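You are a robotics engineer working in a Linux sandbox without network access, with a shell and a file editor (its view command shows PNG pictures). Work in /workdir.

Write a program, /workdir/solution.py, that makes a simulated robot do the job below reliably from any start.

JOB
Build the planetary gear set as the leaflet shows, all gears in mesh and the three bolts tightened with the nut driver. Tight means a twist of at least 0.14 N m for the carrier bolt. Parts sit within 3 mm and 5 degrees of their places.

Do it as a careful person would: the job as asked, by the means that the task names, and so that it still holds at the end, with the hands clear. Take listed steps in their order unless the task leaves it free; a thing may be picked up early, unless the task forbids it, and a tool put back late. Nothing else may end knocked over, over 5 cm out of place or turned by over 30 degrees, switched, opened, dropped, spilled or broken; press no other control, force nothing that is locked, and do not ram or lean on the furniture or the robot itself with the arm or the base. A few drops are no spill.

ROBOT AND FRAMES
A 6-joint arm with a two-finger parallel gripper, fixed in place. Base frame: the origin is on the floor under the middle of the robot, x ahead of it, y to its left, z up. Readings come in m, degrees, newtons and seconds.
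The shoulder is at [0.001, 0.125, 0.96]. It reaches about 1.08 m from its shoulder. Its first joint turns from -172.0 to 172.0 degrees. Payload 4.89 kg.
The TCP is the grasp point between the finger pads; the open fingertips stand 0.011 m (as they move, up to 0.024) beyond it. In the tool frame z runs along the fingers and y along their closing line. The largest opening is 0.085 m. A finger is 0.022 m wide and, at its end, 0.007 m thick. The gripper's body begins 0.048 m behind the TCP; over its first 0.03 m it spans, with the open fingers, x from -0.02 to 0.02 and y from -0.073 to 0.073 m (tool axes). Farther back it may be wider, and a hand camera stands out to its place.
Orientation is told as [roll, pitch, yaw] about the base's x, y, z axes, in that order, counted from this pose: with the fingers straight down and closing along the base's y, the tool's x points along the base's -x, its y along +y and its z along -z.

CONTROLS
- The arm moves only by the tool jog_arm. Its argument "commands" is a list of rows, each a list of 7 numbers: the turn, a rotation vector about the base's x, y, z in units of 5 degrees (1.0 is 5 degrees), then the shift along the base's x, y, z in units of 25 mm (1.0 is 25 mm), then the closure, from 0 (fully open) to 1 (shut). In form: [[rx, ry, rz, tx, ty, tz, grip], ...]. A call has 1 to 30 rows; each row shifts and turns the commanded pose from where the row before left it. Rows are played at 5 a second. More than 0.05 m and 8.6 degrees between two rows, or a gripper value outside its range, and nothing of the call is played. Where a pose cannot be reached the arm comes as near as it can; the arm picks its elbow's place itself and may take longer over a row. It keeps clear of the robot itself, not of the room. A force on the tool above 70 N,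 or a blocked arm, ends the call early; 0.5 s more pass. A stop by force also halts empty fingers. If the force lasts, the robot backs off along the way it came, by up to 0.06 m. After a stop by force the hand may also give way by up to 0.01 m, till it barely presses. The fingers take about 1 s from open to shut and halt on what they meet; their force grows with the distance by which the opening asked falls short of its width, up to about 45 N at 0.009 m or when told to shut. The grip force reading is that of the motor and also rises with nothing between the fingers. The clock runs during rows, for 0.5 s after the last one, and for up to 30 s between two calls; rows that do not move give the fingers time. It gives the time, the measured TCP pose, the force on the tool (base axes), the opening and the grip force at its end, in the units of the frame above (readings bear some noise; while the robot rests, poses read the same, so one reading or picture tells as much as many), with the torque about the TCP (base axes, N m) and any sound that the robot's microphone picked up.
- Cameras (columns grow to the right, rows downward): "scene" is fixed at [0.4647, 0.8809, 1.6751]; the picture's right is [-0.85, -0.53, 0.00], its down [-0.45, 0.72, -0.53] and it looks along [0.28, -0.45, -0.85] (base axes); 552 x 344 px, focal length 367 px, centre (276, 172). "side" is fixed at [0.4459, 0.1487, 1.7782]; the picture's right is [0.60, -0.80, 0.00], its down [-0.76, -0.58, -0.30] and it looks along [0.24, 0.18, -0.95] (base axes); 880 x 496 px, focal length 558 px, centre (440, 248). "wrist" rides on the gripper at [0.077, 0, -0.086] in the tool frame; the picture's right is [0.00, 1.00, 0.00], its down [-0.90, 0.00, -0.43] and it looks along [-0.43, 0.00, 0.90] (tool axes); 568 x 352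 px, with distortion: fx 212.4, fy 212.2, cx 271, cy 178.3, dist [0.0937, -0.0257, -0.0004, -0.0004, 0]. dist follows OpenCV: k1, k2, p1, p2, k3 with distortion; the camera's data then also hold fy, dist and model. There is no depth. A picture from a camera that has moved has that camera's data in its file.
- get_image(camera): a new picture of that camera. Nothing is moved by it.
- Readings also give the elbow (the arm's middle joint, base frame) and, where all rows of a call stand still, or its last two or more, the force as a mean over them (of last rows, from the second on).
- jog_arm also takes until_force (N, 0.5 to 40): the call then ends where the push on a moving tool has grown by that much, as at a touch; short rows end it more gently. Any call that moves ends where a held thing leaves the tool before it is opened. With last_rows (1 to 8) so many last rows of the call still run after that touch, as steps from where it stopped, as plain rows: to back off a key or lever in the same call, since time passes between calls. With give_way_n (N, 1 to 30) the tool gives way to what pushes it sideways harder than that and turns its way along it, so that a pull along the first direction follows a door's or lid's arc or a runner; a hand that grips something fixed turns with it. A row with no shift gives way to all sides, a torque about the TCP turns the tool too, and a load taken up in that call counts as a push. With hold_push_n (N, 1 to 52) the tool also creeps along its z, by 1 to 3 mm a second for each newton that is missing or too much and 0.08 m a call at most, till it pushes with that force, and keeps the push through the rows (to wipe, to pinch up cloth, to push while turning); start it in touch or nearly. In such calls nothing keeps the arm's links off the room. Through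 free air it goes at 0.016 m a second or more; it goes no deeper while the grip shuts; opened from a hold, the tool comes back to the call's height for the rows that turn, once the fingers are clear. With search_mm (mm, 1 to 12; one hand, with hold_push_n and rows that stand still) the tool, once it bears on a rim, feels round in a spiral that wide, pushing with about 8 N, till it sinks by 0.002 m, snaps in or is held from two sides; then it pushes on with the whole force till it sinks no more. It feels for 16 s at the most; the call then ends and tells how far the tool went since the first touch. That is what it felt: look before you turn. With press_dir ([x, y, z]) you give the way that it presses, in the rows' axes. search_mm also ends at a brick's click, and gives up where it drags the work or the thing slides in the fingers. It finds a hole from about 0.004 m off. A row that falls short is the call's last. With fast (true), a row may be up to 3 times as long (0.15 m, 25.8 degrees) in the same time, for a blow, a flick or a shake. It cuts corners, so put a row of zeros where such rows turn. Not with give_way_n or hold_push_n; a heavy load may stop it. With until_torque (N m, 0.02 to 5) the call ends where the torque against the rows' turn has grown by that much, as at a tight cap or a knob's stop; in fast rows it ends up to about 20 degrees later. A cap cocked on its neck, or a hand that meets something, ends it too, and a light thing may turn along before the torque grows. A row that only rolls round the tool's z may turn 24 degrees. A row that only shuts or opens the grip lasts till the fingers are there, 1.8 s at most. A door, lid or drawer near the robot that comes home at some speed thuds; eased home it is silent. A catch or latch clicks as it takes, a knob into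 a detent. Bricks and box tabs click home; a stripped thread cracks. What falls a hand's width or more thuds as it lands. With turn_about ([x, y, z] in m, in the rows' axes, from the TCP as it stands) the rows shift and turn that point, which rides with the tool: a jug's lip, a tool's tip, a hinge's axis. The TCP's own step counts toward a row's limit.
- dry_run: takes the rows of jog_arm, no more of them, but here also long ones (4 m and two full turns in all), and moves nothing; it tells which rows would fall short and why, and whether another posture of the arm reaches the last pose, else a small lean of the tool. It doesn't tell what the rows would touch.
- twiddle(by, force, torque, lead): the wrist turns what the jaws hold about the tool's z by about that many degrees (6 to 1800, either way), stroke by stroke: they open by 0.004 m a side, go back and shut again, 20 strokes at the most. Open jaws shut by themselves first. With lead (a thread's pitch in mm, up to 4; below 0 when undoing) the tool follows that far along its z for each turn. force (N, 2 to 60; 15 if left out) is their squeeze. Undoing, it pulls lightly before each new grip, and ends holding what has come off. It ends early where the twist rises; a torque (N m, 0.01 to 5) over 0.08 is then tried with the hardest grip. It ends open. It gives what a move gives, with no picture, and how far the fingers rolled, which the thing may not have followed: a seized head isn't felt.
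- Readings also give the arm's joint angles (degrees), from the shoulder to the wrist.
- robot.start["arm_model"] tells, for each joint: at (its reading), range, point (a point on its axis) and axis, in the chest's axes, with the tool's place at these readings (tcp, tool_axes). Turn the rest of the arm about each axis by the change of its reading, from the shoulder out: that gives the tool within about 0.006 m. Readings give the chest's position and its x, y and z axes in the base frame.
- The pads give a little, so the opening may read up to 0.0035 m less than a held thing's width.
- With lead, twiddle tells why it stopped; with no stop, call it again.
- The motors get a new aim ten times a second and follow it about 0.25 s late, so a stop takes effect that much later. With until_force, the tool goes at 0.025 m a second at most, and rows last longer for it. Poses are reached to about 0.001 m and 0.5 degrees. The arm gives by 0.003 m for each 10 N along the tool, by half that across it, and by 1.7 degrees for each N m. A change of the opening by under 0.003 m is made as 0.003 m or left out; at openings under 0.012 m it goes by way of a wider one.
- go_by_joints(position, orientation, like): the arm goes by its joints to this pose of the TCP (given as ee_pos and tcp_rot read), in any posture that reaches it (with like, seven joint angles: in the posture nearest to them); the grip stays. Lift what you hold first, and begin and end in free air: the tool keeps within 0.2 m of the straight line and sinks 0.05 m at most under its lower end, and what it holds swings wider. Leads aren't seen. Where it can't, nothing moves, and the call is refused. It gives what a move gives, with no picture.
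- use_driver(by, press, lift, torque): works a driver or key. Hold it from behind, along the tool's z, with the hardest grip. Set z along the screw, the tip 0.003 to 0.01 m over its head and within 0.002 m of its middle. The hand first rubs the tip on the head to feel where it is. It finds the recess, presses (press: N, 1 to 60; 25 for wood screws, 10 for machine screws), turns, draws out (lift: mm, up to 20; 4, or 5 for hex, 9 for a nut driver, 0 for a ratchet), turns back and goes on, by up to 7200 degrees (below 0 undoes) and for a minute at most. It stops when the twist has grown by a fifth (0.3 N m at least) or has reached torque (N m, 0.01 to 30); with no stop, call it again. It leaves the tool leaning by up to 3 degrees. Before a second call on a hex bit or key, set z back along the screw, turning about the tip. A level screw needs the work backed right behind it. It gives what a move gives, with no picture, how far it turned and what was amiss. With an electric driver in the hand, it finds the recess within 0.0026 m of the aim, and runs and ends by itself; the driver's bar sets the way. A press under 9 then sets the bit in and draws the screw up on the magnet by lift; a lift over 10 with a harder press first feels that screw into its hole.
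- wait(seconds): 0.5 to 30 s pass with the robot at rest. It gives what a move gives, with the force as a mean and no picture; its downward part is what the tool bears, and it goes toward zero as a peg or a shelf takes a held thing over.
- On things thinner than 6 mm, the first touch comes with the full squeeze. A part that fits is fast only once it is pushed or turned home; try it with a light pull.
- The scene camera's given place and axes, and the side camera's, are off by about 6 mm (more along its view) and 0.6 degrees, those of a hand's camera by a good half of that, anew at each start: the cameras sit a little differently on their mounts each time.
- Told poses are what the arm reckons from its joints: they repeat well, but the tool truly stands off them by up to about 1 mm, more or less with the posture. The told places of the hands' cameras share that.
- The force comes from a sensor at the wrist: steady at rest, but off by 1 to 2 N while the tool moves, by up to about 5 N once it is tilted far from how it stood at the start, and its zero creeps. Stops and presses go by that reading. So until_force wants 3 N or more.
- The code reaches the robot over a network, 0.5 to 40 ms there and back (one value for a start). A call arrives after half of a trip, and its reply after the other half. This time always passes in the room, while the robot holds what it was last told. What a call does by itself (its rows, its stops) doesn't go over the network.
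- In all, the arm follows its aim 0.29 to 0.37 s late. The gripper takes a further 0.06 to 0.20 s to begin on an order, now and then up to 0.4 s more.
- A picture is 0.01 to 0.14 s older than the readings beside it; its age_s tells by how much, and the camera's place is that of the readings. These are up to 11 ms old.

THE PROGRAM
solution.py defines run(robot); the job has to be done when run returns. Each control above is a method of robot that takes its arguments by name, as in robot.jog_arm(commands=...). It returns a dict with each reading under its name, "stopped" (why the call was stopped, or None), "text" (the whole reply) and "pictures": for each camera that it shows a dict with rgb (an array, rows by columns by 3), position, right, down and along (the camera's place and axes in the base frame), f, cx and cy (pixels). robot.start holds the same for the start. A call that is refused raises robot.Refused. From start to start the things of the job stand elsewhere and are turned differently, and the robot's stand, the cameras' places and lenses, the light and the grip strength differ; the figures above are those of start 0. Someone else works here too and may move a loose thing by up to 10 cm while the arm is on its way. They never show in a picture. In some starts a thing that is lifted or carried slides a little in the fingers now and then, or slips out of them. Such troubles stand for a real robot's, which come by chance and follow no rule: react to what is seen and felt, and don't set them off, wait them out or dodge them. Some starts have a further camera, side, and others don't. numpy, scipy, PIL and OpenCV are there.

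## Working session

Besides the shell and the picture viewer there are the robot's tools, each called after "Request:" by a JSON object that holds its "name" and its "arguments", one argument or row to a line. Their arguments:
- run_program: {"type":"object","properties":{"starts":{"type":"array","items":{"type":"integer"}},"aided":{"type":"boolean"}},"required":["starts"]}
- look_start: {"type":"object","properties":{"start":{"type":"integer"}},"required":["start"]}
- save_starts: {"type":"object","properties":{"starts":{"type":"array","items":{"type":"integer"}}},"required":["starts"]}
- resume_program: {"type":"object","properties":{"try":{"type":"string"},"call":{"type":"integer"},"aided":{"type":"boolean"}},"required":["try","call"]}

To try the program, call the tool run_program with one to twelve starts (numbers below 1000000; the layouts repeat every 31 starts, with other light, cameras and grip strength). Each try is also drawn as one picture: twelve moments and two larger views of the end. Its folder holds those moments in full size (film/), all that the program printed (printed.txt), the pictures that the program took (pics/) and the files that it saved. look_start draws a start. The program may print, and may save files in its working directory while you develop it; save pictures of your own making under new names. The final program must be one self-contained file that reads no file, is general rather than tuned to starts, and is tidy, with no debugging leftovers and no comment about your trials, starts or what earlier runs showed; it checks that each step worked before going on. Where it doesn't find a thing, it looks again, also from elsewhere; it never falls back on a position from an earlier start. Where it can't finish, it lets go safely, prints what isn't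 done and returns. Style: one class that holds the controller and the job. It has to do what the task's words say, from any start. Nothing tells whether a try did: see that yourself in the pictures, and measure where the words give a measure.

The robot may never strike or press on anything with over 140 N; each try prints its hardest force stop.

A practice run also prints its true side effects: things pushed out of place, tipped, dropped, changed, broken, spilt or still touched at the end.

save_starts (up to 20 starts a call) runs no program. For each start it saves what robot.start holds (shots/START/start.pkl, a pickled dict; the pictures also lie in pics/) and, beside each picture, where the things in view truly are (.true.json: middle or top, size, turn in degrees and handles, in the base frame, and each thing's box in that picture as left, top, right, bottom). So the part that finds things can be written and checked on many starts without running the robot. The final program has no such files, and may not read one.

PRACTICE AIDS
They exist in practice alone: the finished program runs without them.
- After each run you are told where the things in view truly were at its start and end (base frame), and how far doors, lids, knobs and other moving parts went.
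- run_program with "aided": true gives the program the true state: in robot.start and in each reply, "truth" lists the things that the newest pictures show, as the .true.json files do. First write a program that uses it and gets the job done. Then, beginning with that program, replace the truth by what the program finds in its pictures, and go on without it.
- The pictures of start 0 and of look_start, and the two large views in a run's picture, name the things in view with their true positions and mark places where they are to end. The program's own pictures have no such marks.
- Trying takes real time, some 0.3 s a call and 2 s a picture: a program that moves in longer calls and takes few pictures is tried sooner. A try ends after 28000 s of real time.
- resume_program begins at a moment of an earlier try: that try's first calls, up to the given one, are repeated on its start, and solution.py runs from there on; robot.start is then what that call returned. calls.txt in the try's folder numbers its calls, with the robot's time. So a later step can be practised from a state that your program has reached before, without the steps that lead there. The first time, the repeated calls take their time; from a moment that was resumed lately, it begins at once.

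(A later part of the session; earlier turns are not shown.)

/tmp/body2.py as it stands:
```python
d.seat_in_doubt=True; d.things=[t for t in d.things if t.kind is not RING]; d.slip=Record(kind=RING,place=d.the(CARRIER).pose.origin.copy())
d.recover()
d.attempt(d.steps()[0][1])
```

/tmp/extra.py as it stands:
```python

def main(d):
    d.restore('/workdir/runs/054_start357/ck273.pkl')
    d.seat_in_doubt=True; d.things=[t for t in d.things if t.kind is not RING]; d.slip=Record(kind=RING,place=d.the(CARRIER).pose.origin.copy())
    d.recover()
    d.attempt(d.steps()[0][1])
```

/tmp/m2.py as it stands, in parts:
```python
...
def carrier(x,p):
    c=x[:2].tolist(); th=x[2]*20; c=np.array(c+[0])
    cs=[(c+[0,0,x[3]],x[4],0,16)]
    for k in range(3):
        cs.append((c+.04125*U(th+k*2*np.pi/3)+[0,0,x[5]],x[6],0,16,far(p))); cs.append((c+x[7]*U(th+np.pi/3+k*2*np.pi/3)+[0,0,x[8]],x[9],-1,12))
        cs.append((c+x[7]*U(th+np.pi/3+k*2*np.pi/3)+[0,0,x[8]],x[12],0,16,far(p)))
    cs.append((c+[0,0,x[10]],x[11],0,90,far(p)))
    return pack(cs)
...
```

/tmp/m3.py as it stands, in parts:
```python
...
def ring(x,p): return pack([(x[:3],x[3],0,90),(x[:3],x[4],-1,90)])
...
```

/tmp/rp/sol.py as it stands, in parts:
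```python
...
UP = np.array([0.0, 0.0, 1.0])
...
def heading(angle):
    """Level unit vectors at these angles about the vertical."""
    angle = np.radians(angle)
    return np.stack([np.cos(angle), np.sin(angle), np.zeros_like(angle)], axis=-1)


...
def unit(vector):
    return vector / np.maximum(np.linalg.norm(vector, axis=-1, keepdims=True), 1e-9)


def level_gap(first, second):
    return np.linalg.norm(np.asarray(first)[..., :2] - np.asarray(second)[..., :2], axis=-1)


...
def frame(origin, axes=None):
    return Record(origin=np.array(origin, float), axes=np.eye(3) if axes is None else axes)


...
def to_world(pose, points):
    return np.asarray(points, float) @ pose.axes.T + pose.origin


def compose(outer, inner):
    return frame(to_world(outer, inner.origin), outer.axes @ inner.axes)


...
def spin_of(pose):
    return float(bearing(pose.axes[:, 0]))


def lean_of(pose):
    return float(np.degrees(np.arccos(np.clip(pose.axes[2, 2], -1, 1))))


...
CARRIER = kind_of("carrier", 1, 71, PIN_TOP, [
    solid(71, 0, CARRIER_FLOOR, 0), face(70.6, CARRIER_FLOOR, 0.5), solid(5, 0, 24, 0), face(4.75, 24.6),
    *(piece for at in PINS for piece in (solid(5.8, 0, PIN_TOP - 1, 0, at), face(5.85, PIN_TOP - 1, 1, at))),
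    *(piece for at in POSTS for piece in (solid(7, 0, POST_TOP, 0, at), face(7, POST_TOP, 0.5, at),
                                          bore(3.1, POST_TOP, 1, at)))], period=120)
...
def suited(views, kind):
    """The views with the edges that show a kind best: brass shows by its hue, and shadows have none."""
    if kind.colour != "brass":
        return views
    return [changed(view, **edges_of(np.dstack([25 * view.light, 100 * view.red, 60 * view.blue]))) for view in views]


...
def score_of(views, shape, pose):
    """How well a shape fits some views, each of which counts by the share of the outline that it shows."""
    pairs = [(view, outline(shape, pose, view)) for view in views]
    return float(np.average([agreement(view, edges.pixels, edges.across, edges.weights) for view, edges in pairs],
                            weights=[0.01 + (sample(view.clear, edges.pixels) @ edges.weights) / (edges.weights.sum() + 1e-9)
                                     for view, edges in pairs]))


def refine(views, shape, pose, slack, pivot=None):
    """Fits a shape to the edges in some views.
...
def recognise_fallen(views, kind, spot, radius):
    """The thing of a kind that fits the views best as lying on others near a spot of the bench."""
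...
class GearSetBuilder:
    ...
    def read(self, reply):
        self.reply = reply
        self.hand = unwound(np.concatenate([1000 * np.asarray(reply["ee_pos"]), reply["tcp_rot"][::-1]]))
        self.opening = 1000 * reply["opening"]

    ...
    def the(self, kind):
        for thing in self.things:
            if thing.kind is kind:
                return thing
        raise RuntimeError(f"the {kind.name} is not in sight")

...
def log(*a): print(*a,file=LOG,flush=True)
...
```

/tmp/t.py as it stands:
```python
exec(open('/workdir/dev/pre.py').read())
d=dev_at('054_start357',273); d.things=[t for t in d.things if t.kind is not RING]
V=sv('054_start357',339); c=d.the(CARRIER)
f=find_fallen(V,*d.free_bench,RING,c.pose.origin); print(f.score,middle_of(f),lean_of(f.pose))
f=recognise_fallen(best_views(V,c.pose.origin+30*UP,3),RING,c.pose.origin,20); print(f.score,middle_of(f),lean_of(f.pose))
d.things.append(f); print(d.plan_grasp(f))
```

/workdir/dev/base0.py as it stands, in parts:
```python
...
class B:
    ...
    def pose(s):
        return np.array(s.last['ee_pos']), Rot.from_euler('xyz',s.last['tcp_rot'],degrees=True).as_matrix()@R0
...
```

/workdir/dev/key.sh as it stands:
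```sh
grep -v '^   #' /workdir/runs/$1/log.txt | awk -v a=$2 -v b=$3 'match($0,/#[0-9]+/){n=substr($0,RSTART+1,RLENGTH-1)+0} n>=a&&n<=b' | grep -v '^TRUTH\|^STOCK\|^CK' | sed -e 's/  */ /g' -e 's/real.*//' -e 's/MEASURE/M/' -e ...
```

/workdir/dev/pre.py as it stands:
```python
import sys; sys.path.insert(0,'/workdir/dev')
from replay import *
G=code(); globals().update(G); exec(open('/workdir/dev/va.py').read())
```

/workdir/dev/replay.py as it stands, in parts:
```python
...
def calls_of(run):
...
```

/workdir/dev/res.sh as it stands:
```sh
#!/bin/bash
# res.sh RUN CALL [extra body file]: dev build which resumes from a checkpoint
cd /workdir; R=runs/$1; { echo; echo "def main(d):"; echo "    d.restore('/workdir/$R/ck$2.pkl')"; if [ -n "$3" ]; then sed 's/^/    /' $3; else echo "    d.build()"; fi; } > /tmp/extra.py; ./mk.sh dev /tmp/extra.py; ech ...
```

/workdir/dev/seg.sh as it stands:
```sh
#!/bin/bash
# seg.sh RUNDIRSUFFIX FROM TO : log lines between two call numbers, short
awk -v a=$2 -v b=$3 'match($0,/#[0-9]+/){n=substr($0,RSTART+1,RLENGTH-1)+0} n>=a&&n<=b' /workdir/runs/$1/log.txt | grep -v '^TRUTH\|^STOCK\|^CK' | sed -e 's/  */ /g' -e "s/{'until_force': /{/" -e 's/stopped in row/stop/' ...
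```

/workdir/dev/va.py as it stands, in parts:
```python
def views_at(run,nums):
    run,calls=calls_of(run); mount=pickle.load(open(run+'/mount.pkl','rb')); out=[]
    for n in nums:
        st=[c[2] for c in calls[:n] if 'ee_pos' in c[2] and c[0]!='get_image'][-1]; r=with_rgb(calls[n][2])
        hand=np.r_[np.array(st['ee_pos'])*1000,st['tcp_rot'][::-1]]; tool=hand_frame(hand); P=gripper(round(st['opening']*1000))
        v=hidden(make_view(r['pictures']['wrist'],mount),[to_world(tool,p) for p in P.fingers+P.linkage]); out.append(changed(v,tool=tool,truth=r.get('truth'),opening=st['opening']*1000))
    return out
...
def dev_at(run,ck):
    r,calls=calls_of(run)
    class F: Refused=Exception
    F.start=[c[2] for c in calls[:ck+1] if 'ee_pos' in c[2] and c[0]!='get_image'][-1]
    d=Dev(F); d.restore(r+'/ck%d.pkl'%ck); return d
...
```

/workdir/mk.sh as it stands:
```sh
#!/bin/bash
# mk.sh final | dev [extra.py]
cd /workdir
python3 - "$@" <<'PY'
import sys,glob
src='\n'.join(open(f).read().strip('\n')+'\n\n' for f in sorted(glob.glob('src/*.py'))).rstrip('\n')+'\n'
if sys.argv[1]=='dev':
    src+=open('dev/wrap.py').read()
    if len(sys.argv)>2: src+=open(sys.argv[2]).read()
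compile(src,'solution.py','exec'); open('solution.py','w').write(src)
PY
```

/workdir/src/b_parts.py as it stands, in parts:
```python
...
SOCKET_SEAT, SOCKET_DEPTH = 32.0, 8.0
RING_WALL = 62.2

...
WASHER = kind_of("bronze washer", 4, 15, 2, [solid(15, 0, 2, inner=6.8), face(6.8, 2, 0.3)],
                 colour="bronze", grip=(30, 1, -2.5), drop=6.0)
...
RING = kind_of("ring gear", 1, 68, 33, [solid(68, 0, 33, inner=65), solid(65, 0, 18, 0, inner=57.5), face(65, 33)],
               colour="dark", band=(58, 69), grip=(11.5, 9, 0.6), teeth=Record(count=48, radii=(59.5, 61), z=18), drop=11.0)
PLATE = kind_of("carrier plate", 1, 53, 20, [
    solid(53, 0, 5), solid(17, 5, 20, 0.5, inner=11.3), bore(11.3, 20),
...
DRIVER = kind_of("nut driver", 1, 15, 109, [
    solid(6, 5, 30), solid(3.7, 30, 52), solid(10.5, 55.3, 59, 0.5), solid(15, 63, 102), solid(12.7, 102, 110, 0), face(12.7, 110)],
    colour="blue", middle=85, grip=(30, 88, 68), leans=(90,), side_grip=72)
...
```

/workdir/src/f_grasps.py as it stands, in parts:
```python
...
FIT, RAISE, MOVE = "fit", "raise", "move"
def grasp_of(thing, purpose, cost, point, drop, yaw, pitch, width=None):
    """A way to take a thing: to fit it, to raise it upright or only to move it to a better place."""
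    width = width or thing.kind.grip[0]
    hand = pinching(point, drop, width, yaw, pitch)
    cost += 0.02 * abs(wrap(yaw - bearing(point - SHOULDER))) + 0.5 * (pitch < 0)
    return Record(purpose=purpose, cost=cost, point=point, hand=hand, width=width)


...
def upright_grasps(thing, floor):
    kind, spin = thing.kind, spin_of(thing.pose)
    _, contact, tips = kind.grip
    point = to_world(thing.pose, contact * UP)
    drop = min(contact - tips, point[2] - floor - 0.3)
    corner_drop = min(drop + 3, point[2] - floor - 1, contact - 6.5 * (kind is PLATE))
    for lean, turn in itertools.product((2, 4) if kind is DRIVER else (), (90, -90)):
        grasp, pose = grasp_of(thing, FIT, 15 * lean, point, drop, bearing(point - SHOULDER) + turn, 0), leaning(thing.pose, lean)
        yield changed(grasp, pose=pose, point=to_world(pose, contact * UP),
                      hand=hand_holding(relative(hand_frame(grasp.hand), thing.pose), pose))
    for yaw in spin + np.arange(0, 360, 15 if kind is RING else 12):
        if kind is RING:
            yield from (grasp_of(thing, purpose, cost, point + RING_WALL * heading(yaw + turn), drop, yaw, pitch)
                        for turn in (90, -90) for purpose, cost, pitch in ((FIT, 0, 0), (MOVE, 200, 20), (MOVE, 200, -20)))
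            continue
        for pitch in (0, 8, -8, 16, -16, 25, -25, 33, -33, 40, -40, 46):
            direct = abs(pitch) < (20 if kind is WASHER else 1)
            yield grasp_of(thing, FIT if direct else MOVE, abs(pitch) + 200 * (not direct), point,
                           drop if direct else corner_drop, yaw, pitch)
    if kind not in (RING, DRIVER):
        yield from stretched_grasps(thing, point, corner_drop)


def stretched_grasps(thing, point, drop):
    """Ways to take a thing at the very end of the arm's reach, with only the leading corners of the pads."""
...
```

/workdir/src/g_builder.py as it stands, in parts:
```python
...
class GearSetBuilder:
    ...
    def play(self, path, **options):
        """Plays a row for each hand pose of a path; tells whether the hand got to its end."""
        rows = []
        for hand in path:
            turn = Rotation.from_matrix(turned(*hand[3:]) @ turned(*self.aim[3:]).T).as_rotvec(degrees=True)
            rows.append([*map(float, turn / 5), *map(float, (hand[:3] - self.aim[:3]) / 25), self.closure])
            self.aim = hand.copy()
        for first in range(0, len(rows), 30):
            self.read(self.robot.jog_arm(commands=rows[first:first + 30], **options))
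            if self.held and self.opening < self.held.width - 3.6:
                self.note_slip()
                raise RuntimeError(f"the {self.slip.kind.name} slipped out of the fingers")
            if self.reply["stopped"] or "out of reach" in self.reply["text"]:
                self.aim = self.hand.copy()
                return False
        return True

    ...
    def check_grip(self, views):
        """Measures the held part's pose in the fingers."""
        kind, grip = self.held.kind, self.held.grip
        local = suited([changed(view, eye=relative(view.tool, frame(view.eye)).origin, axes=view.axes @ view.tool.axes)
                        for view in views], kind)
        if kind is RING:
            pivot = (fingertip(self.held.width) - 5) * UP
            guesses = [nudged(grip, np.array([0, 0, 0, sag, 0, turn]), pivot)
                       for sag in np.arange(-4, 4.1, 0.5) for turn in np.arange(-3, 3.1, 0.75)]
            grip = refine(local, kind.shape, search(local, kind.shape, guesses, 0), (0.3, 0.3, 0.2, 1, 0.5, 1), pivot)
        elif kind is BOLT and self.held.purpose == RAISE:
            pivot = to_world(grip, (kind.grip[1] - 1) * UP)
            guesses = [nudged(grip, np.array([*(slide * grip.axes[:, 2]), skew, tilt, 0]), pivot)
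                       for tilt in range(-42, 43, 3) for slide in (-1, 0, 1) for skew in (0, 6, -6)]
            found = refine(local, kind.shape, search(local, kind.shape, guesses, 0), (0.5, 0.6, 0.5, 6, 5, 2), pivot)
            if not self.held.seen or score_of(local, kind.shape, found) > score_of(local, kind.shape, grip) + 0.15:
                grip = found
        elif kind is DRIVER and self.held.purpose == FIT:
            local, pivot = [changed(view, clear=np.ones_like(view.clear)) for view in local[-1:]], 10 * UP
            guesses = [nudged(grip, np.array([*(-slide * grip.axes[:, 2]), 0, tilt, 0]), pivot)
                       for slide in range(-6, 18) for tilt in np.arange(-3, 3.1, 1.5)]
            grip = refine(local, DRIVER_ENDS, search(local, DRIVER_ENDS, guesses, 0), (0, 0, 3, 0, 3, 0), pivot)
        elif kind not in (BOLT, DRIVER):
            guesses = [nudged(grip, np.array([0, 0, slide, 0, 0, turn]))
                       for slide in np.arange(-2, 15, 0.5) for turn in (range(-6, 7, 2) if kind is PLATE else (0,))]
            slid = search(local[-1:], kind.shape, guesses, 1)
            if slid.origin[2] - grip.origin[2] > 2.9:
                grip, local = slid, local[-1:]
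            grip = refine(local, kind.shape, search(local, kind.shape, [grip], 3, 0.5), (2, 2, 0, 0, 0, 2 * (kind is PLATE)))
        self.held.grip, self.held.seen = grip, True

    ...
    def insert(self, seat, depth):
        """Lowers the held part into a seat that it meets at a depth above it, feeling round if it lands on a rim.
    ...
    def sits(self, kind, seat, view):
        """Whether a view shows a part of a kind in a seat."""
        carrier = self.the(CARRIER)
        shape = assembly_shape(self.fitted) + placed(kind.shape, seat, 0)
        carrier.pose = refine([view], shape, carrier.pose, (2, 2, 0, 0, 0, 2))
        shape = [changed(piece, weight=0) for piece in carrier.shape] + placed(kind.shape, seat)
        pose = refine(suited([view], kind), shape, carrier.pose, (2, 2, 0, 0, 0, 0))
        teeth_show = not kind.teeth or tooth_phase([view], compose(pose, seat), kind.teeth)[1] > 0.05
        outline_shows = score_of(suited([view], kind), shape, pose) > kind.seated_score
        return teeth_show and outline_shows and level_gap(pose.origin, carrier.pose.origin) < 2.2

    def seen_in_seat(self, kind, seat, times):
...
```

```bash
cd /workdir && grep -h "SITS.*ring gear True" runs/0[3-5]*/log.txt | awk '{print $6}' | sort | tr '\n' ' '; cat > /tmp/e.py <<'E'
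import sys; sys.path.insert(0,'dev'); from ed import *
sub('src/f_grasps.py','''    for yaw in spin + np.arange(0, 360, 15 if kind is RING else 12):
        if kind is RING:
            yield from (grasp_of(thing, purpose, cost, point + RING_WALL * heading(yaw + turn), drop, yaw, pitch)
                        for turn in (90, -90) for purpose, cost, pitch in ((FIT, 0, 0), (MOVE, 200, 20), (MOVE, 200, -20)))
            continue
        for pitch in (0, 8, -8, 16, -16, 25, -25, 33, -33, 40, -40, 46):
            direct = abs(pitch) < (20 if kind is WASHER else 1)
            yield grasp_of(thing, FIT if direct else MOVE, abs(pitch) + 200 * (not direct), point,
                           drop if direct else corner_drop, yaw, pitch)
    if kind not in (RING, DRIVER):
        yield from stretched_grasps(thing, point, corner_drop)
''','''    if kind is RING:
        yield from wall_grasps(thing, point, drop)
        return
    for yaw, pitch in itertools.product(spin + np.arange(0, 360, 12), (0, 8, -8, 16, -16, 25, -25, 33, -33, 40, -40, 46)):
        direct = abs(pitch) < (20 if kind is WASHER else 1)
        yield grasp_of(thing, FIT if direct else MOVE, abs(pitch) + 200 * (not direct), point,
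                       drop if direct else corner_drop, yaw, pitch)
    if kind is not DRIVER:
        yield from stretched_grasps(thing, point, corner_drop)


def wall_grasps(ring, middle, drop):
    """Ways to take the ring by its toothed wall or, where the fingers have no room for that, by its thin rim."""
    axis = ring.pose.axes[:, 2]
    for yaw, turn in itertools.product(spin_of(ring.pose) + np.arange(0, 360, 15), (90, -90)):
        outward = unit(np.cross(axis, heading(yaw + turn - 90)))
        for purpose, cost, pitch in ((FIT, 0, 0), (MOVE, 200, 20), (MOVE, 200, -20)):
            yield grasp_of(ring, purpose, cost, middle + RING_WALL * outward, drop, yaw, pitch)
        yield grasp_of(ring, MOVE, 250, to_world(ring.pose, 27 * UP) + RING_RIM * outward, 6, yaw, 0, 4)
''')
sub('src/b_parts.py','RING_WALL = 62.2','RING_WALL, RING_RIM = 62.2, 66.5')
sub('src/b_parts.py','''colour="dark", band=(58, 69), grip=(11.5, 9, 0.6), teeth=Record(count=48, radii=(59.5, 61), z=18), drop=11.0)''',
'''colour="dark", band=(58, 69), grip=(11.5, 9, 0.6), teeth=Record(count=48, radii=(59.5, 61), z=18),
               drop=11.0, seated_score=0.55)''')
sub('src/g_builder.py','self.opening < self.held.width - 3.6:','self.opening < max(self.held.width - 3.6, self.held.width / 3):')
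E
python3 /tmp/e.py; python3 /tmp/t.py; bash dev/res.sh 054_start357 273 /tmp/body2.py
```

```text
0.40 0.44 0.45 0.45 0.45 0.46 0.46 0.48 0.53 0.55 0.55 0.57 0.58 0.58 0.60 0.60 0.60 0.60 0.62 0.63 0.63 0.63 0.63 0.65 0.65 0.66 0.67 0.67 0.68 0.68 0.68 0.68 0.69 0.69 0.69 0.69 0.69 0.70 0.70 0.70 0.70 0.70 0.71 0.71 0.72 0.73 0.73 0.73 0.73 0.73 0.74 0.74 0.75 0.75 0.75 0.76 0.76 0.76 0.78 0.78 0.80 0.80 0.81 0.80118382939916 [670.83 388.69 777.72] 9.890587053540823
0.80118382939916 [670.83 388.69 777.72] 9.890587053540823
namespace(pose=namespace(origin=array([671.1 , 391.51, 761.46]), axes=array([[-0.06,  1.  , -0.02],
       [-0.98, -0.06, -0.17],
       [-0.17,  0.01,  0.99]])), purpose='move', cost=np.float64(10.467557969255562), point=array([737.05, 382.97, 788.45]), hand=array([737.05, 382.97, 806.35, -93.39,   0.  ,   0.  ]), width=4, opening=16)
runs/054_start357
```

```bash
cd /workdir && cat > /tmp/t.py <<'E'
exec(open('/workdir/dev/pre.py').read())
import glob,re
for f in sorted(glob.glob('/workdir/runs/0[35]*/log.txt')):
    run=f.split('/')[-2]
    if not os.path.exists(f[:-7]+'pics') or run[:3] in('055','056','052'): continue
    T=open(f).read()
    for m in list(re.finditer(r'SITS #(\d+) ring gear (\S+) (\S+)',T))[:6]:
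        if not 0.3<float(m[3])<0.61 and '357' not in run: continue
        ck=re.findall(r'CK (\d+)',T[:m.start()])
        if not ck: continue
        d=dev_at(run,int(ck[-1])); v=views_at(run,[int(m[1])]); c=d.the(CARRIER)
        g=recognise_fallen(v,RING,c.pose.origin,3)
        w=refine(v,RING.shape,compose(c.pose,frame(10*UP)),(2,2,0,0,0,0))
        print(run,m[1],m[2],m[3],'level %.2f'%score_of(v,RING.shape,w),'fallen %.2f'%g.score,(g.pose.origin-c.pose.origin).round(1),'%.1f'%lean_of(g.pose))
    calls_of.cache_clear()
E
python3 /tmp/t.py
```

```text
032_start224 279 True 0.53 level 0.58 fallen 0.55 [-0.3  0.8  8.6] 3.8
032_start226 337 True 0.55 level 0.53 fallen 0.51 [-1.3  1.   8. ] 3.3
036_start233 410 True 0.60 level 0.62 fallen 0.51 [ 0.2 -1.   8.7] 3.2
051_start311 353 True 0.60 level 0.60 fallen 0.62 [-0.  -0.2  7.8] 1.5
051_start330 305 True 0.57 level 0.57 fallen 0.49 [-0.1 -1.1  8.6] 3.6
053_start351 313 True 0.60 level 0.62 fallen 0.51 [-0.7 -1.2  8.1] 5.1
054_start357 299 False 0.20 level 0.21 fallen 0.80 [-0.2  1.7 21.3] 9.4
054_start357 301 False 0.42 level 0.29 fallen 0.70 [-1.2  1.3 18.5] 8.4
054_start357 303 False 0.35 level 0.37 fallen 0.85 [ 0.2  0.8 20.7] 14.3
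054_start357 341 False 0.36 level 0.32 fallen 0.79 [-0.8  2.1 20.9] 11.4
054_start357 343 False 0.36 level 0.38 fallen 0.85 [-0.8  1.8 20.4] 10.4
054_start357 345 False 0.42 level 0.45 fallen 0.80 [ 0.2  1.4 20.6] 9.6
054_start362 350 True 0.58 level 0.42 fallen 0.56 [0.2 0.7 7.9] 1.5
```

```bash
cd /workdir && cat > /tmp/e.py <<'E'
import sys; sys.path.insert(0,'dev'); from ed import *
sub('src/b_parts.py','''z=18),
               drop=11.0, seated_score=0.55)''','''z=18), drop=11.0)''')
sub('src/g_builder.py','''        outline_shows = score_of(suited([view], kind), shape, pose) > kind.seated_score
        return teeth_show and outline_shows and level_gap(pose.origin, carrier.pose.origin) < 2.2
''','''        score = score_of(suited([view], kind), shape, pose)
        cocked = kind is RING and recognise_fallen([view], kind, pose.origin, 3).score > score + 0.2
        return teeth_show and score > kind.seated_score and not cocked and level_gap(pose.origin, carrier.pose.origin) < 2.2
''')
E
python3 /tmp/e.py; bash dev/res.sh 054_start357 273 /tmp/body2.py
```

```text
runs/054_start357
```

Request:
{"name": "resume_program", "arguments": {
  "try": "runs/054_start357",
  "call": 303,
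  "aided": true
}}

```text
start 357: the program ran to its end; ended at 705 s after 81 calls; force stops 0; side effects: none; picture: runs/057_start357/film.png
truly, at the start (base frame, m): planet carrier middle [0.671, 0.39, 0.757], turned -129.0 degrees; bronze thrust washer middle [0.573, 0.721, 0.759], turned -100.0 degrees; bronze thrust washer middle [0.565, 0.674, 0.759], turned -100.0 degrees; bronze thrust washer middle [0.556, 0.626, 0.759], turned -100.0 degrees; bronze thrust washer middle [0.548, 0.579, 0.759], turned -100.0 degrees; needle bearing middle [0.432, 0.57, 0.749], turned 168.0 degrees; planet gear middle [0.499, 0.292, 0.749], turned -89.0 degrees; needle bearing middle [0.479, 0.416, 0.749], turned 99.0 degrees; planet gear middle [0.427, 0.2, 0.749], turned 166.0 degrees; needle bearing middle [0.54, 0.476, 0.749], turned 77.0 degrees; planet gear middle [0.448, 0.098, 0.749], turned 26.0 degrees; sun gear middle [0.774, 0.568, 0.768], turned 111.0 degrees; ring gear middle [0.727, 0.177, 0.756], turned 9.0 degrees; carrier plate middle [0.713, 0.688, 0.75], turned -8.0 degrees; thrust bearing middle [0.549, 0.155, 0.745], turned 38.0 degrees; carrier bolt middle [0.47, 0.503, 0.746], turned -130.0 degrees
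truly, at the end (base frame, m): planet carrier middle [0.671, 0.39, 0.757], turned -129.0 degrees; needle bearing middle [0.711, 0.384, 0.761], turned 174.0 degrees; planet gear middle [0.711, 0.384, 0.761], turned -129.0 degrees; needle bearing middle [0.656, 0.429, 0.761], turned 76.0 degrees; planet gear middle [0.645, 0.359, 0.761], turned 61.0 degrees; needle bearing middle [0.645, 0.359, 0.761], turned 58.0 degrees; planet gear middle [0.656, 0.429, 0.761], turned 64.0 degrees; sun gear middle [0.671, 0.39, 0.78], turned 111.0 degrees; ring gear middle [0.67, 0.391, 0.766], turned 111.0 degrees; carrier plate middle [0.713, 0.688, 0.75], turned -8.0 degrees; thrust bearing middle [0.549, 0.155, 0.745], turned 38.0 degrees; carrier bolt middle [0.47, 0.503, 0.746], turned -130.0 degrees; carrier bolt middle [0.617, 0.234, 0.747], turned -113.0 degrees; carrier bolt middle [0.447, 0.468, 0.747], turned -60.0 degrees; parts board middle [0.533, 0.655, 0.754], turned -100.0 degrees; leaflet middle [0.944, 0.454, 0.873], turned -93.0 degrees
```

```bash
cd /workdir && bash dev/key.sh 057_start357 0 999 150 | head -24; bash dev/seg.sh 057_start357 318 330 150 | grep '^ #'
```

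```text
SITS #309 ring gear False 0.37 gap 0.8 clarity 0.050
SITS #311 ring gear False 0.38 gap 1.1 clarity 0.071
SITS #313 ring gear False 0.45 gap 0.6 clarity 0.046
CONFIRM #313 ring gear 11 TRUE d=[ 0.24 1.17 -10.32] tilt 9 dyaw -3.7 
M #318 ring gear 0.87 [670.57 388.77 778.19] moved [-0.31 0. 0.51] lean 9.2 spin -124.4 TRUE d=[-0.43 -0.23 1.19] tilt 9 dyaw -3.4
M #323 ring gear 0.72 [670.01 388.72 777.24] moved [-0.55 -0.05 -0.95] lean 10.2 spin -94.4 TRUE d=[-0.99 -0.28 0.24] tilt 9 dyaw -3.4
PICK #323 ring gear move cost 12.2 [735.49 399.14 806.84 -79.35 0. 0. ] 16
M #337 ring gear 0.77 [739.92 181.27 757.31] moved [-0.3 1.21 -0.97] lean 0.0 spin -89.8 TRUE d=[-0.08 0.27 1.31] tilt 0 dyaw 3.7
PICK #337 ring gear fit cost 0.1 [723.66 241.3 765.48 15.16 0. 0. ] 23.5
GRIP #343 ring gear [ 0.48 -62.4 25.43] change [-0.19 -0.2 0.44] [-0.46 0.06 -0.17] score 0.71 TRUE d=[-0.46 0.05 1.75] tilt 1 dyaw -3.7
GRIP #347 ring gear [ 0.37 -62.56 25.53] change [-0.12 -0.16 0.1 ] [-0.15 -0.13 -0.09] score 0.80 TRUE d=[ 0.47 -0.31 1.42] tilt 1 dyaw -3.3
M #347 carrier 0.78 [671.12 390.15 758.31] moved [-0.12 -0.03 0.63] lean 0.0 spin 111.1 TRUE d=[0.12 0.15 1.31] tilt 0 dyaw 0.1
PHASE -0.4 [ 0.12 0.22 -1.79 0.24 0.82 0.19]
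INSERT #350 ring gear lowerings 2 left 3.7
SITS #353 ring gear True 0.80 gap 1.7 clarity 0.132
CONFIRM #353 ring gear 11 TRUE d=[ 1.53 -1.04 1.31] tilt 0 dyaw -3.7 
END 
 #319 1 [604.3 388.4 850.1] [88.4 0.1 -0.2] F [0.4, 0.6, 0.1] M [-0.06, 0.05, 0.02] op 50.4 0.0 
 #320 29 [731.6 320.7 860. ] [-94.2 -0.1 -0.3] F [0.2, 0.5, -0.3] M [-0.05, 0.01, 0.0] op 50.4 0.0 
 #322 7 [736.4 381.2 850.7] [-94.2 -0.1 -0.3] F [0.4, 0.0, 0.0] M [0.01, 0.03, 0.0] op 50.4 0.0 
 #324 1 [736.3 381.1 850.8] [-94.2 0. 0.1] F [0.2, 0.2, 0.1] M [0.0, 0.01, -0.01] op 16.6 0.2 
 #325 4 [735.2 399.5 851.1] [-79.3 -0.1 0. ] F [0.0, -0.3, -0.1] M [0.06, -0.01, -0.01] op 16.6 0.0 
 #326 15 {5.0} [734.9 399.4 807.4] [-79.3 -0.1 0. ] F [0.1, 0.5, -0.1] M [-0.07, 0.0, 0.01] op 16.6 0.1 
 #327 1 [735.9 399.1 806.7] [-79.1 -0.1 0.4] F [3.2, 0.1, 0.0] M [-0.05, -0.19, 0.14] op 4.3 39.1 
 #328 3 [735.3 399.1 822.5] [-79.1 -0.2 0.6] F [-0.6, -1.3, -7.3] M [-0.02, -0.39, 0.11] op 4.3 39.6 
 #329 14 [803.8 200.2 800.2] [-75.1 -10.4 -0.4] F [0.0, -0.3, -6.2] M [0.15, -0.39, 0.01] op 4.3 39.7 
 #330 5 {4} [803.4 200.3 789.6] [-75.1 -10.4 -0.7] F [0.7, -0.1, -4.9] M [0.12, -0.19, -0.01] op 4.0 39.5 stop 5: FORCE 
```

```bash
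cd /workdir && bash dev/key.sh 054_start352 170 181 150 | tail -3; bash dev/seg.sh 054_start352 179 179 150; grep -A1 "TROUBLE #181" runs/054_start352/log.txt | grep -o "('e bearing[^)]*)" | tr '\n' ' '; echo; grep "STOCK" runs/054_start352/log.txt | grep -o "STOCK #[0-9]*\|bolt [^;]*"| tr '\n' ';' | sed 's/STOCK/\n/g'; echo;  bash dev/key.sh 051_start311 150 163 150 | tail -3;  grep -A1 "TROUBLE #163" runs/051_start311/log.txt | grep -o "('e bearing[^)]*)"| tr '\n' ' '; ./mk.sh dev
```

```text
M #175 needle bearing 0.74 [625.18 738.35 748.68] moved [ 0.98 0.91 -2.04] lean 0.0 spin 0.0 TRUE d=[ 0.18 0.35 -0.32] tilt 0 
PICK #175 needle bearing move cost 214.1 [624.96 736.22 765.89 84. -8. 0. ] 30
TROUBLE #181 ('the fingers missed the needle bearing') in ['fit', 'bring_to_seat', 'take', 'pick', 'pick']
 #179 1 [625.1 735.6 766.6] [83.9 -7.8 0. ] F [-1.4, 0.4, -0.3] M [-0.09, -0.16, -0.02] op 0.0 31.9 
('e bearing', [547, 735, 749], 0) ('e bearing', [631, 378, 761], 0) ('e bearing', [594, 317, 761], 0) 

 #35;bolt 0.50 [545 466 746] L81;bolt 0.47 [924 443 746] L80;bolt 0.47 [743 492 747] L90;bolt 0.35 [628 754 748] L74;
 #47;bolt 0.51 [542 465 747] L81;bolt 0.50 [921 443 747] L76;bolt 0.48 [740 491 749] L94;bolt 0.45 [624 751 749] L69;bolt 0.27 [689 631 750] L85;
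 #216;bolt 0.57 [542 465 748] L74;bolt 0.49 [922 443 746] L76;bolt 0.49 [739 491 749] L89;bolt 0.40 [546 751 747] L68;bolt 0.25 [690 631 750] L87;
 #494;bolt 0.49 [922 443 748] L78;bolt 0.23 [689 557 754] L69;bolt 0.25 [689 632 749] L88;
M #157 needle bearing 0.68 [860.59 460. 747.9 ] moved [ 1.28 0.65 -1.23] lean 0.0 spin 0.0 TRUE d=[ 1.59 0. -1.1 ] tilt 0 
PICK #157 needle bearing move cost 208.6 [858.51 459.08 766.1 24. -8. 0. ] 30
TROUBLE #163 ('the fingers missed the needle bearing') in ['fit', 'bring_to_seat', 'take', 'pick', 'pick']
('e bearing', [851, 393, 749], 0) ('e bearing', [881, 603, 749], 0) ('e bearing', [711, 394, 761], 0) 
```

Request:
{"name": "run_program", "arguments": {
  "starts": [365,366,367,368,369,370,371,372],
  "aided": true
}}

```text
start 365: the program ran to its end; ended at 1581 s after 792 calls; force stops 0; side effects: none; picture: runs/058_start365/film.png
truly, at the start (base frame, m): planet carrier middle [0.634, 0.395, 0.757], turned 180.0 degrees; bronze thrust washer middle [0.624, 0.701, 0.759], turned -93.0 degrees; bronze thrust washer middle [0.622, 0.653, 0.759], turned -93.0 degrees; bronze thrust washer middle [0.62, 0.605, 0.759], turned -93.0 degrees; bronze thrust washer middle [0.618, 0.557, 0.759], turned -93.0 degrees; needle bearing middle [0.47, 0.598, 0.749], turned -178.0 degrees; planet gear middle [0.619, 0.046, 0.749], turned -38.0 degrees; needle bearing middle [0.489, 0.486, 0.749], turned -65.0 degrees; planet gear middle [0.494, 0.209, 0.749], turned 60.0 degrees; needle bearing middle [0.786, 0.476, 0.749], turned -128.0 degrees; planet gear middle [0.516, 0.306, 0.749], turned -114.0 degrees; sun gear middle [0.762, 0.558, 0.768], turned 124.0 degrees; ring gear middle [0.736, 0.204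, 0.756], turned -144.0 degrees; carrier plate middle [0.759, 0.677, 0.75], turned -97.0 degrees; thrust bearing middle [0.522, -0.008, 0.745], turned -91.0 degrees; carrier bolt middle [0.484, 0.417, 0.747], turned 87.0 degrees
truly, at the end (base frame, m): planet carrier middle [0.635, 0.395, 0.757], turned 180.0 degrees; bronze thrust washer middle [0.655, 0.359, 0.751], turned -174.0 degrees; bronze thrust washer middle [0.593, 0.395, 0.751], turned -142.0 degrees; bronze thrust washer middle [0.655, 0.431, 0.751], turned -104.0 degrees; bronze thrust washer middle [0.634, 0.395, 0.751], turned -117.0 degrees; needle bearing middle [0.593, 0.395, 0.761], turned 152.0 degrees; planet gear middle [0.656, 0.36, 0.761], turned 133.0 degrees; needle bearing middle [0.656, 0.43, 0.761], turned -75.0 degrees; planet gear middle [0.656, 0.431, 0.761], turned 36.0 degrees; needle bearing middle [0.655, 0.359, 0.761], turned -131.0 degrees; planet gear middle [0.594, 0.394, 0.761], turned -83.0 degrees; sun gear middle [0.635, 0.395, 0.78], turned 119.0 degrees; ring gear middle [0.635, 0.395, 0.766], turned -74.0 degrees; carrier plate middle [0.635, 0.395, 0.781], turned -60.0 degrees; thrust bearing middle [0.635, 0.394, 0.796], turned -65.0 degrees; carrier bolt middle [0.614, 0.431, 0.773], turned -76.0 degrees
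The gear set is built and its bolts are tight.

start 366: the program ran to its end; ended at 1291 s after 637 calls; force stops 0; side effects: none; picture: runs/058_start366/film.png
truly, at the start (base frame, m): planet carrier middle [0.755, 0.235, 0.757], turned -90.0 degrees; bronze thrust washer middle [0.692, 0.569, 0.759], turned -94.0 degrees; bronze thrust washer middle [0.689, 0.521, 0.759], turned -94.0 degrees; bronze thrust washer middle [0.686, 0.473, 0.759], turned -94.0 degrees; bronze thrust washer middle [0.683, 0.425, 0.759], turned -94.0 degrees; needle bearing middle [0.851, 0.385, 0.749], turned 127.0 degrees; planet gear middle [0.926, 0.059, 0.749], turned -50.0 degrees; needle bearing middle [0.816, 0.631, 0.749], turned -169.0 degrees; planet gear middle [0.651, -0.061, 0.749], turned -116.0 degrees; needle bearing middle [0.814, 0.339, 0.749], turned -102.0 degrees; planet gear middle [0.73, 0.348, 0.749], turned 15.0 degrees; sun gear middle [0.891, 0.192, 0.768], turned 94.0 degrees; ring gear middle [0.705, 0.061, 0.756], turned -85.0 degrees; carrier plate middle [0.822, 0.489, 0.75], turned -179.0 degrees; thrust bearing middle [0.62, 0.205, 0.745], turned -150.0 degrees; carrier bolt middle [0.804, 0.597, 0.747], turned -169.0 degrees
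truly, at the end (base frame, m): planet carrier middle [0.755, 0.235, 0.757], turned -90.0 degrees; bronze thrust washer middle [0.755, 0.194, 0.751], turned -131.0 degrees; bronze thrust washer middle [0.719, 0.256, 0.751], turned -146.0 degrees; bronze thrust washer middle [0.791, 0.256, 0.751], turned -86.0 degrees; bronze thrust washer middle [0.755, 0.235, 0.751], turned -146.0 degrees; needle bearing middle [0.719, 0.256, 0.761], turned 101.0 degrees; planet gear middle [0.755, 0.194, 0.761], turned -19.0 degrees; needle bearing middle [0.755, 0.194, 0.761], turned 150.0 degrees; planet gear middle [0.791, 0.256, 0.761], turned -138.0 degrees; needle bearing middle [0.791, 0.255, 0.761], turned -118.0 degrees; planet gear middle [0.72, 0.256, 0.761], turned -19.0 degrees; sun gear middle [0.756, 0.235, 0.78], turned 90.0 degrees; ring gear middle [0.756, 0.235, 0.766], turned -38.0 degrees; carrier plate middle [0.755, 0.235, 0.781], turned 150.0 degrees; thrust bearing middle [0.756, 0.235, 0.796], turned -160.0 degrees; carrier bolt middle [0.756, 0.277, 0.773], turned -100.0 degrees
The gear set is built and its bolts are tight.

start 367: the program ran to its end; ended at 1514 s after 774 calls; force stops 0; side effects: none; picture: runs/058_start367/film.png
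truly, at the start (base frame, m): planet carrier middle [0.582, 0.374, 0.757], turned -104.0 degrees; bronze thrust washer middle [0.668, 0.652, 0.759], turned -90.0 degrees; bronze thrust washer middle [0.668, 0.604, 0.759], turned -90.0 degrees; bronze thrust washer middle [0.668, 0.556, 0.759], turned -90.0 degrees; bronze thrust washer middle [0.668, 0.508, 0.759], turned -90.0 degrees; needle bearing middle [0.742, 0.357, 0.749], turned 139.0 degrees; planet gear middle [0.821, 0.386, 0.749], turned 23.0 degrees; needle bearing middle [0.687, 0.725, 0.749], turned -129.0 degrees; planet gear middle [0.815, 0.266, 0.749], turned -84.0 degrees; needle bearing middle [0.552, 0.764, 0.749], turned -77.0 degrees; planet gear middle [0.575, -0.074, 0.749], turned -142.0 degrees; sun gear middle [0.739, 0.273, 0.768], turned -80.0 degrees; ring gear middle [0.813, 0.128, 0.756], turned 86.0 degrees; carrier plate middle [0.78, 0.571, 0.75], turned 18.0 degrees; thrust bearing middle [0.684, -0.019, 0.745], turned 174.0 degrees; carrier bolt middle [0.714, 0.43, 0.747], turned 107.0 degrees
truly, at the end (base frame, m): planet carrier middle [0.583, 0.375, 0.757], turned -104.0 degrees; bronze thrust washer middle [0.573, 0.334, 0.751], turned -52.0 degrees; bronze thrust washer middle [0.552, 0.403, 0.751], turned -155.0 degrees; bronze thrust washer middle [0.622, 0.386, 0.751], turned -95.0 degrees; bronze thrust washer middle [0.582, 0.375, 0.751], turned -94.0 degrees; needle bearing middle [0.622, 0.386, 0.761], turned 154.0 degrees; planet gear middle [0.573, 0.335, 0.761], turned 16.0 degrees; needle bearing middle [0.572, 0.335, 0.761], turned -116.0 degrees; planet gear middle [0.553, 0.404, 0.761], turned -32.0 degrees; needle bearing middle [0.553, 0.404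, 0.761], turned -127.0 degrees; planet gear middle [0.622, 0.386, 0.761], turned -57.0 degrees; sun gear middle [0.583, 0.375, 0.78], turned -64.0 degrees; ring gear middle [0.582, 0.375, 0.766], turned 68.0 degrees; carrier plate middle [0.582, 0.375, 0.781], turned 16.0 degrees; thrust bearing middle [0.583, 0.374, 0.796], turned -149.0 degrees; carrier bolt middle [0.542, 0.363, 0.773], turned 166.0 degrees
The gear set is built and its bolts are tight.

start 368: the program ran to its end; ended at 1195 s after 602 calls; force stops 0; side effects: none; picture: runs/058_start368/film.png
truly, at the start (base frame, m): planet carrier middle [0.768, 0.229, 0.757], turned 36.0 degrees; bronze thrust washer middle [0.651, 0.58, 0.759], turned -95.0 degrees; bronze thrust washer middle [0.647, 0.532, 0.759], turned -95.0 degrees; bronze thrust washer middle [0.643, 0.484, 0.759], turned -95.0 degrees; bronze thrust washer middle [0.639, 0.437, 0.759], turned -95.0 degrees; needle bearing middle [0.732, 0.442, 0.749], turned 134.0 degrees; planet gear middle [0.536, -0.023, 0.749], turned -87.0 degrees; needle bearing middle [0.553, 0.233, 0.749], turned -91.0 degrees; planet gear middle [0.583, 0.283, 0.749], turned -14.0 degrees; needle bearing middle [0.527, 0.315, 0.749], turned 138.0 degrees; planet gear middle [0.611, -0.057, 0.749], turned 164.0 degrees; sun gear middle [0.806, 0.385, 0.768], turned -95.0 degrees; ring gear middle [0.739, 0.044, 0.756], turned -89.0 degrees; carrier plate middle [0.842, 0.484, 0.75], turned 179.0 degrees; thrust bearing middle [0.573, 0.074, 0.745], turned -147.0 degrees; carrier bolt middle [0.59, 0.156, 0.747], turned -174.0 degrees
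truly, at the end (base frame, m): planet carrier middle [0.768, 0.229, 0.757], turned 35.0 degrees; bronze thrust washer middle [0.771, 0.188, 0.751], turned 126.0 degrees; bronze thrust washer middle [0.73, 0.246, 0.751], turned -143.0 degrees; bronze thrust washer middle [0.802, 0.252, 0.751], turned -81.0 degrees; bronze thrust washer middle [0.768, 0.229, 0.751], turned -141.0 degrees; needle bearing middle [0.772, 0.188, 0.761], turned 105.0 degrees; planet gear middle [0.802, 0.253, 0.761], turned -109.0 degrees; needle bearing middle [0.802, 0.252, 0.761], turned -101.0 degrees; planet gear middle [0.772, 0.188, 0.761], turned -13.0 degrees; needle bearing middle [0.73, 0.246, 0.761], turned 120.0 degrees; planet gear middle [0.731, 0.246, 0.761], turned -155.0 degrees; sun gear middle [0.768, 0.229, 0.78], turned -105.0 degrees; ring gear middle [0.768, 0.228, 0.766], turned -24.0 degrees; carrier plate middle [0.768, 0.229, 0.781], turned 155.0 degrees; thrust bearing middle [0.768, 0.229, 0.796], turned -142.0 degrees; carrier bolt middle [0.764, 0.271, 0.773], turned -99.0 degrees
The gear set is built and its bolts are tight.

start 369: the program ran to its end; ended at 1353 s after 686 calls; force stops 0; side effects: none; picture: runs/058_start369/film.png
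truly, at the start (base frame, m): planet carrier middle [0.642, 0.323, 0.757], turned -99.0 degrees; bronze thrust washer middle [0.618, 0.652, 0.759], turned -90.0 degrees; bronze thrust washer middle [0.618, 0.604, 0.759], turned -90.0 degrees; bronze thrust washer middle [0.618, 0.556, 0.759], turned -90.0 degrees; bronze thrust washer middle [0.618, 0.508, 0.759], turned -90.0 degrees; needle bearing middle [0.752, 0.73, 0.749], turned 20.0 degrees; planet gear middle [0.546, 0.163, 0.749], turned 139.0 degrees; needle bearing middle [0.5, 0.512, 0.749], turned 165.0 degrees; planet gear middle [0.511, 0.39, 0.749], turned 45.0 degrees; needle bearing middle [0.562, 0.764, 0.749], turned 61.0 degrees; planet gear middle [0.584, 0.055, 0.749], turned 28.0 degrees; sun gear middle [0.481, 0.606, 0.768], turned -170.0 degrees; ring gear middle [0.738, 0.137, 0.756], turned 78.0 degrees; carrier plate middle [0.749, 0.529, 0.75], turned -21.0 degrees; thrust bearing middle [0.543, -0.02, 0.745], turned 69.0 degrees; carrier bolt middle [0.523, 0.623, 0.753], turned 169.0 degrees
truly, at the end (base frame, m): planet carrier middle [0.642, 0.324, 0.757], turned -100.0 degrees; bronze thrust washer middle [0.636, 0.283, 0.751], turned -86.0 degrees; bronze thrust washer middle [0.61, 0.35, 0.751], turned -151.0 degrees; bronze thrust washer middle [0.681, 0.338, 0.751], turned -100.0 degrees; bronze thrust washer middle [0.642, 0.324, 0.751], turned -90.0 degrees; needle bearing middle [0.635, 0.283, 0.761], turned 46.0 degrees; planet gear middle [0.681, 0.339, 0.761], turned 141.0 degrees; needle bearing middle [0.681, 0.338, 0.761], turned -180.0 degrees; planet gear middle [0.635, 0.284, 0.761], turned 19.0 degrees; needle bearing middle [0.61, 0.35, 0.761], turned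 51.0 degrees; planet gear middle [0.611, 0.351, 0.761], turned 44.0 degrees; sun gear middle [0.642, 0.324, 0.78], turned 160.0 degrees; ring gear middle [0.642, 0.325, 0.766], turned 57.0 degrees; carrier plate middle [0.642, 0.324, 0.781], turned 20.0 degrees; thrust bearing middle [0.642, 0.325, 0.796], turned 109.0 degrees; carrier bolt middle [0.649, 0.365, 0.773], turned 126.0 degrees
The gear set is built and its bolts are tight.

start 370: the program ran to its end; ended at 1227 s after 599 calls; force stops 0; side effects: none; picture: runs/058_start370/film.png
truly, at the start (base frame, m): planet carrier middle [0.621, 0.225, 0.757], turned 27.0 degrees; bronze thrust washer middle [0.668, 0.552, 0.759], turned -90.0 degrees; bronze thrust washer middle [0.668, 0.504, 0.759], turned -90.0 degrees; bronze thrust washer middle [0.668, 0.456, 0.759], turned -90.0 degrees; bronze thrust washer middle [0.668, 0.408, 0.759], turned -90.0 degrees; needle bearing middle [0.552, 0.419, 0.749], turned 52.0 degrees; planet gear middle [0.559, -0.038, 0.749], turned -160.0 degrees; needle bearing middle [0.54, 0.558, 0.749], turned 43.0 degrees; planet gear middle [0.586, -0.147, 0.749], turned -62.0 degrees; needle bearing middle [0.892, 0.249, 0.749], turned 76.0 degrees; planet gear middle [0.59, 0.038, 0.749], turned 179.0 degrees; sun gear middle [0.81, 0.494, 0.768], turned -96.0 degrees; ring gear middle [0.828, 0.057, 0.756], turned -86.0 degrees; carrier plate middle [0.779, 0.639, 0.75], turned -98.0 degrees; thrust bearing middle [0.775, 0.243, 0.745], turned 126.0 degrees; carrier bolt middle [0.549, 0.489, 0.747], turned 123.0 degrees
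truly, at the end (base frame, m): planet carrier middle [0.621, 0.225, 0.757], turned 26.0 degrees; bronze thrust washer middle [0.618, 0.184, 0.751], turned 123.0 degrees; bronze thrust washer middle [0.587, 0.247, 0.751], turned -145.0 degrees; bronze thrust washer middle [0.658, 0.243, 0.751], turned -150.0 degrees; bronze thrust washer middle [0.621, 0.225, 0.751], turned -144.0 degrees; needle bearing middle [0.658, 0.243, 0.761], turned 44.0 degrees; planet gear middle [0.658, 0.243, 0.761], turned 170.0 degrees; needle bearing middle [0.587, 0.248, 0.761], turned -10.0 degrees; planet gear middle [0.619, 0.184, 0.761], turned -21.0 degrees; needle bearing middle [0.619, 0.183, 0.761], turned 62.0 degrees; planet gear middle [0.587, 0.247, 0.761], turned -92.0 degrees; sun gear middle [0.621, 0.225, 0.78], turned -94.0 degrees; ring gear middle [0.622, 0.224, 0.766], turned -41.0 degrees; carrier plate middle [0.621, 0.225, 0.781], turned -94.0 degrees; thrust bearing middle [0.621, 0.224, 0.796], turned 111.0 degrees; carrier bolt middle [0.624, 0.267, 0.773], turned -117.0 degrees
The gear set is built and its bolts are tight.

start 371: the program ran to its end; ended at 1315 s after 659 calls; force stops 0; side effects: none; picture: runs/058_start371/film.png
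truly, at the start (base frame, m): planet carrier middle [0.708, 0.341, 0.757], turned -88.0 degrees; bronze thrust washer middle [0.668, 0.652, 0.759], turned -90.0 degrees; bronze thrust washer middle [0.668, 0.604, 0.759], turned -90.0 degrees; bronze thrust washer middle [0.668, 0.556, 0.759], turned -90.0 degrees; bronze thrust washer middle [0.668, 0.508, 0.759], turned -90.0 degrees; needle bearing middle [0.555, 0.427, 0.749], turned -73.0 degrees; planet gear middle [0.54, 0.485, 0.749], turned -169.0 degrees; needle bearing middle [0.726, 0.47, 0.749], turned 179.0 degrees; planet gear middle [0.738, 0.217, 0.749], turned 73.0 degrees; needle bearing middle [0.835, 0.634, 0.749], turned -23.0 degrees; planet gear middle [0.555, 0.365, 0.749], turned 36.0 degrees; sun gear middle [0.871, 0.467, 0.768], turned 118.0 degrees; ring gear middle [0.611, 0.108, 0.756], turned 178.0 degrees; carrier plate middle [0.698, 0.769, 0.75], turned -66.0 degrees; thrust bearing middle [0.585, -0.08, 0.745], turned -44.0 degrees; carrier bolt middle [0.847, 0.403, 0.747], turned -131.0 degrees
truly, at the end (base frame, m): planet carrier middle [0.708, 0.341, 0.757], turned -88.0 degrees; bronze thrust washer middle [0.71, 0.3, 0.751], turned 5.0 degrees; bronze thrust washer middle [0.671, 0.361, 0.751], turned -165.0 degrees; bronze thrust washer middle [0.743, 0.363, 0.751], turned -76.0 degrees; bronze thrust washer middle [0.708, 0.341, 0.751], turned -139.0 degrees; needle bearing middle [0.743, 0.364, 0.761], turned -121.0 degrees; planet gear middle [0.671, 0.361, 0.761], turned 128.0 degrees; needle bearing middle [0.672, 0.36, 0.761], turned 166.0 degrees; planet gear middle [0.709, 0.3, 0.761], turned 32.0 degrees; needle bearing middle [0.71, 0.3, 0.761], turned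 -28.0 degrees; planet gear middle [0.743, 0.364, 0.761], turned 32.0 degrees; sun gear middle [0.708, 0.342, 0.78], turned 132.0 degrees; ring gear middle [0.708, 0.342, 0.766], turned 175.0 degrees; carrier plate middle [0.708, 0.342, 0.781], turned -88.0 degrees; thrust bearing middle [0.709, 0.342, 0.796], turned -16.0 degrees; carrier bolt middle [0.673, 0.319, 0.773], turned 29.0 degrees
The gear set is built and its bolts are tight.

start 372: the program ran to its end; ended at 1534 s after 781 calls; force stops 0; side effects: none; picture: runs/058_start372/film.png
truly, at the start (base frame, m): planet carrier middle [0.804, 0.344, 0.757], turned -111.0 degrees; bronze thrust washer middle [0.738, 0.633, 0.759], turned -100.0 degrees; bronze thrust washer middle [0.73, 0.585, 0.759], turned -100.0 degrees; bronze thrust washer middle [0.721, 0.538, 0.759], turned -100.0 degrees; bronze thrust washer middle [0.712, 0.491, 0.759], turned -100.0 degrees; needle bearing middle [0.572, 0.698, 0.749], turned 82.0 degrees; planet gear middle [0.546, 0.06, 0.749], turned 40.0 degrees; needle bearing middle [0.771, 0.722, 0.749], turned 52.0 degrees; planet gear middle [0.682, 0.162, 0.749], turned 177.0 degrees; needle bearing middle [0.646, 0.334, 0.749], turned 68.0 degrees; planet gear middle [0.558, -0.008, 0.749], turned -2.0 degrees; sun gear middle [0.612, 0.404, 0.768], turned 177.0 degrees; ring gear middle [0.791, 0.108, 0.756], turned -176.0 degrees; carrier plate middle [0.873, 0.687, 0.75], turned 52.0 degrees; thrust bearing middle [0.646, 0.236, 0.745], turned -107.0 degrees; carrier bolt middle [0.712, 0.806, 0.747], turned 50.0 degrees
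truly, at the end (base frame, m): planet carrier middle [0.803, 0.345, 0.757], turned -111.0 degrees; bronze thrust washer middle [0.788, 0.306, 0.751], turned -80.0 degrees; bronze thrust washer middle [0.777, 0.376, 0.751], turned -37.0 degrees; bronze thrust washer middle [0.844, 0.351, 0.751], turned -180.0 degrees; bronze thrust washer middle [0.803, 0.345, 0.751], turned 179.0 degrees; needle bearing middle [0.778, 0.377, 0.761], turned 70.0 degrees; planet gear middle [0.844, 0.352, 0.761], turned 81.0 degrees; needle bearing middle [0.788, 0.306, 0.761], turned 42.0 degrees; planet gear middle [0.788, 0.307, 0.761], turned 173.0 degrees; needle bearing middle [0.844, 0.351, 0.761], turned 112.0 degrees; planet gear middle [0.778, 0.377, 0.761], turned 8.0 degrees; sun gear middle [0.804, 0.345, 0.78], turned 170.0 degrees; ring gear middle [0.803, 0.346, 0.766], turned 158.0 degrees; carrier plate middle [0.804, 0.345, 0.781], turned 9.0 degrees; thrust bearing middle [0.803, 0.346, 0.796], turned -103.0 degrees; carrier bolt middle [0.83, 0.312, 0.773], turned 111.0 degrees
The gear set is built and its bolts are tight.
```

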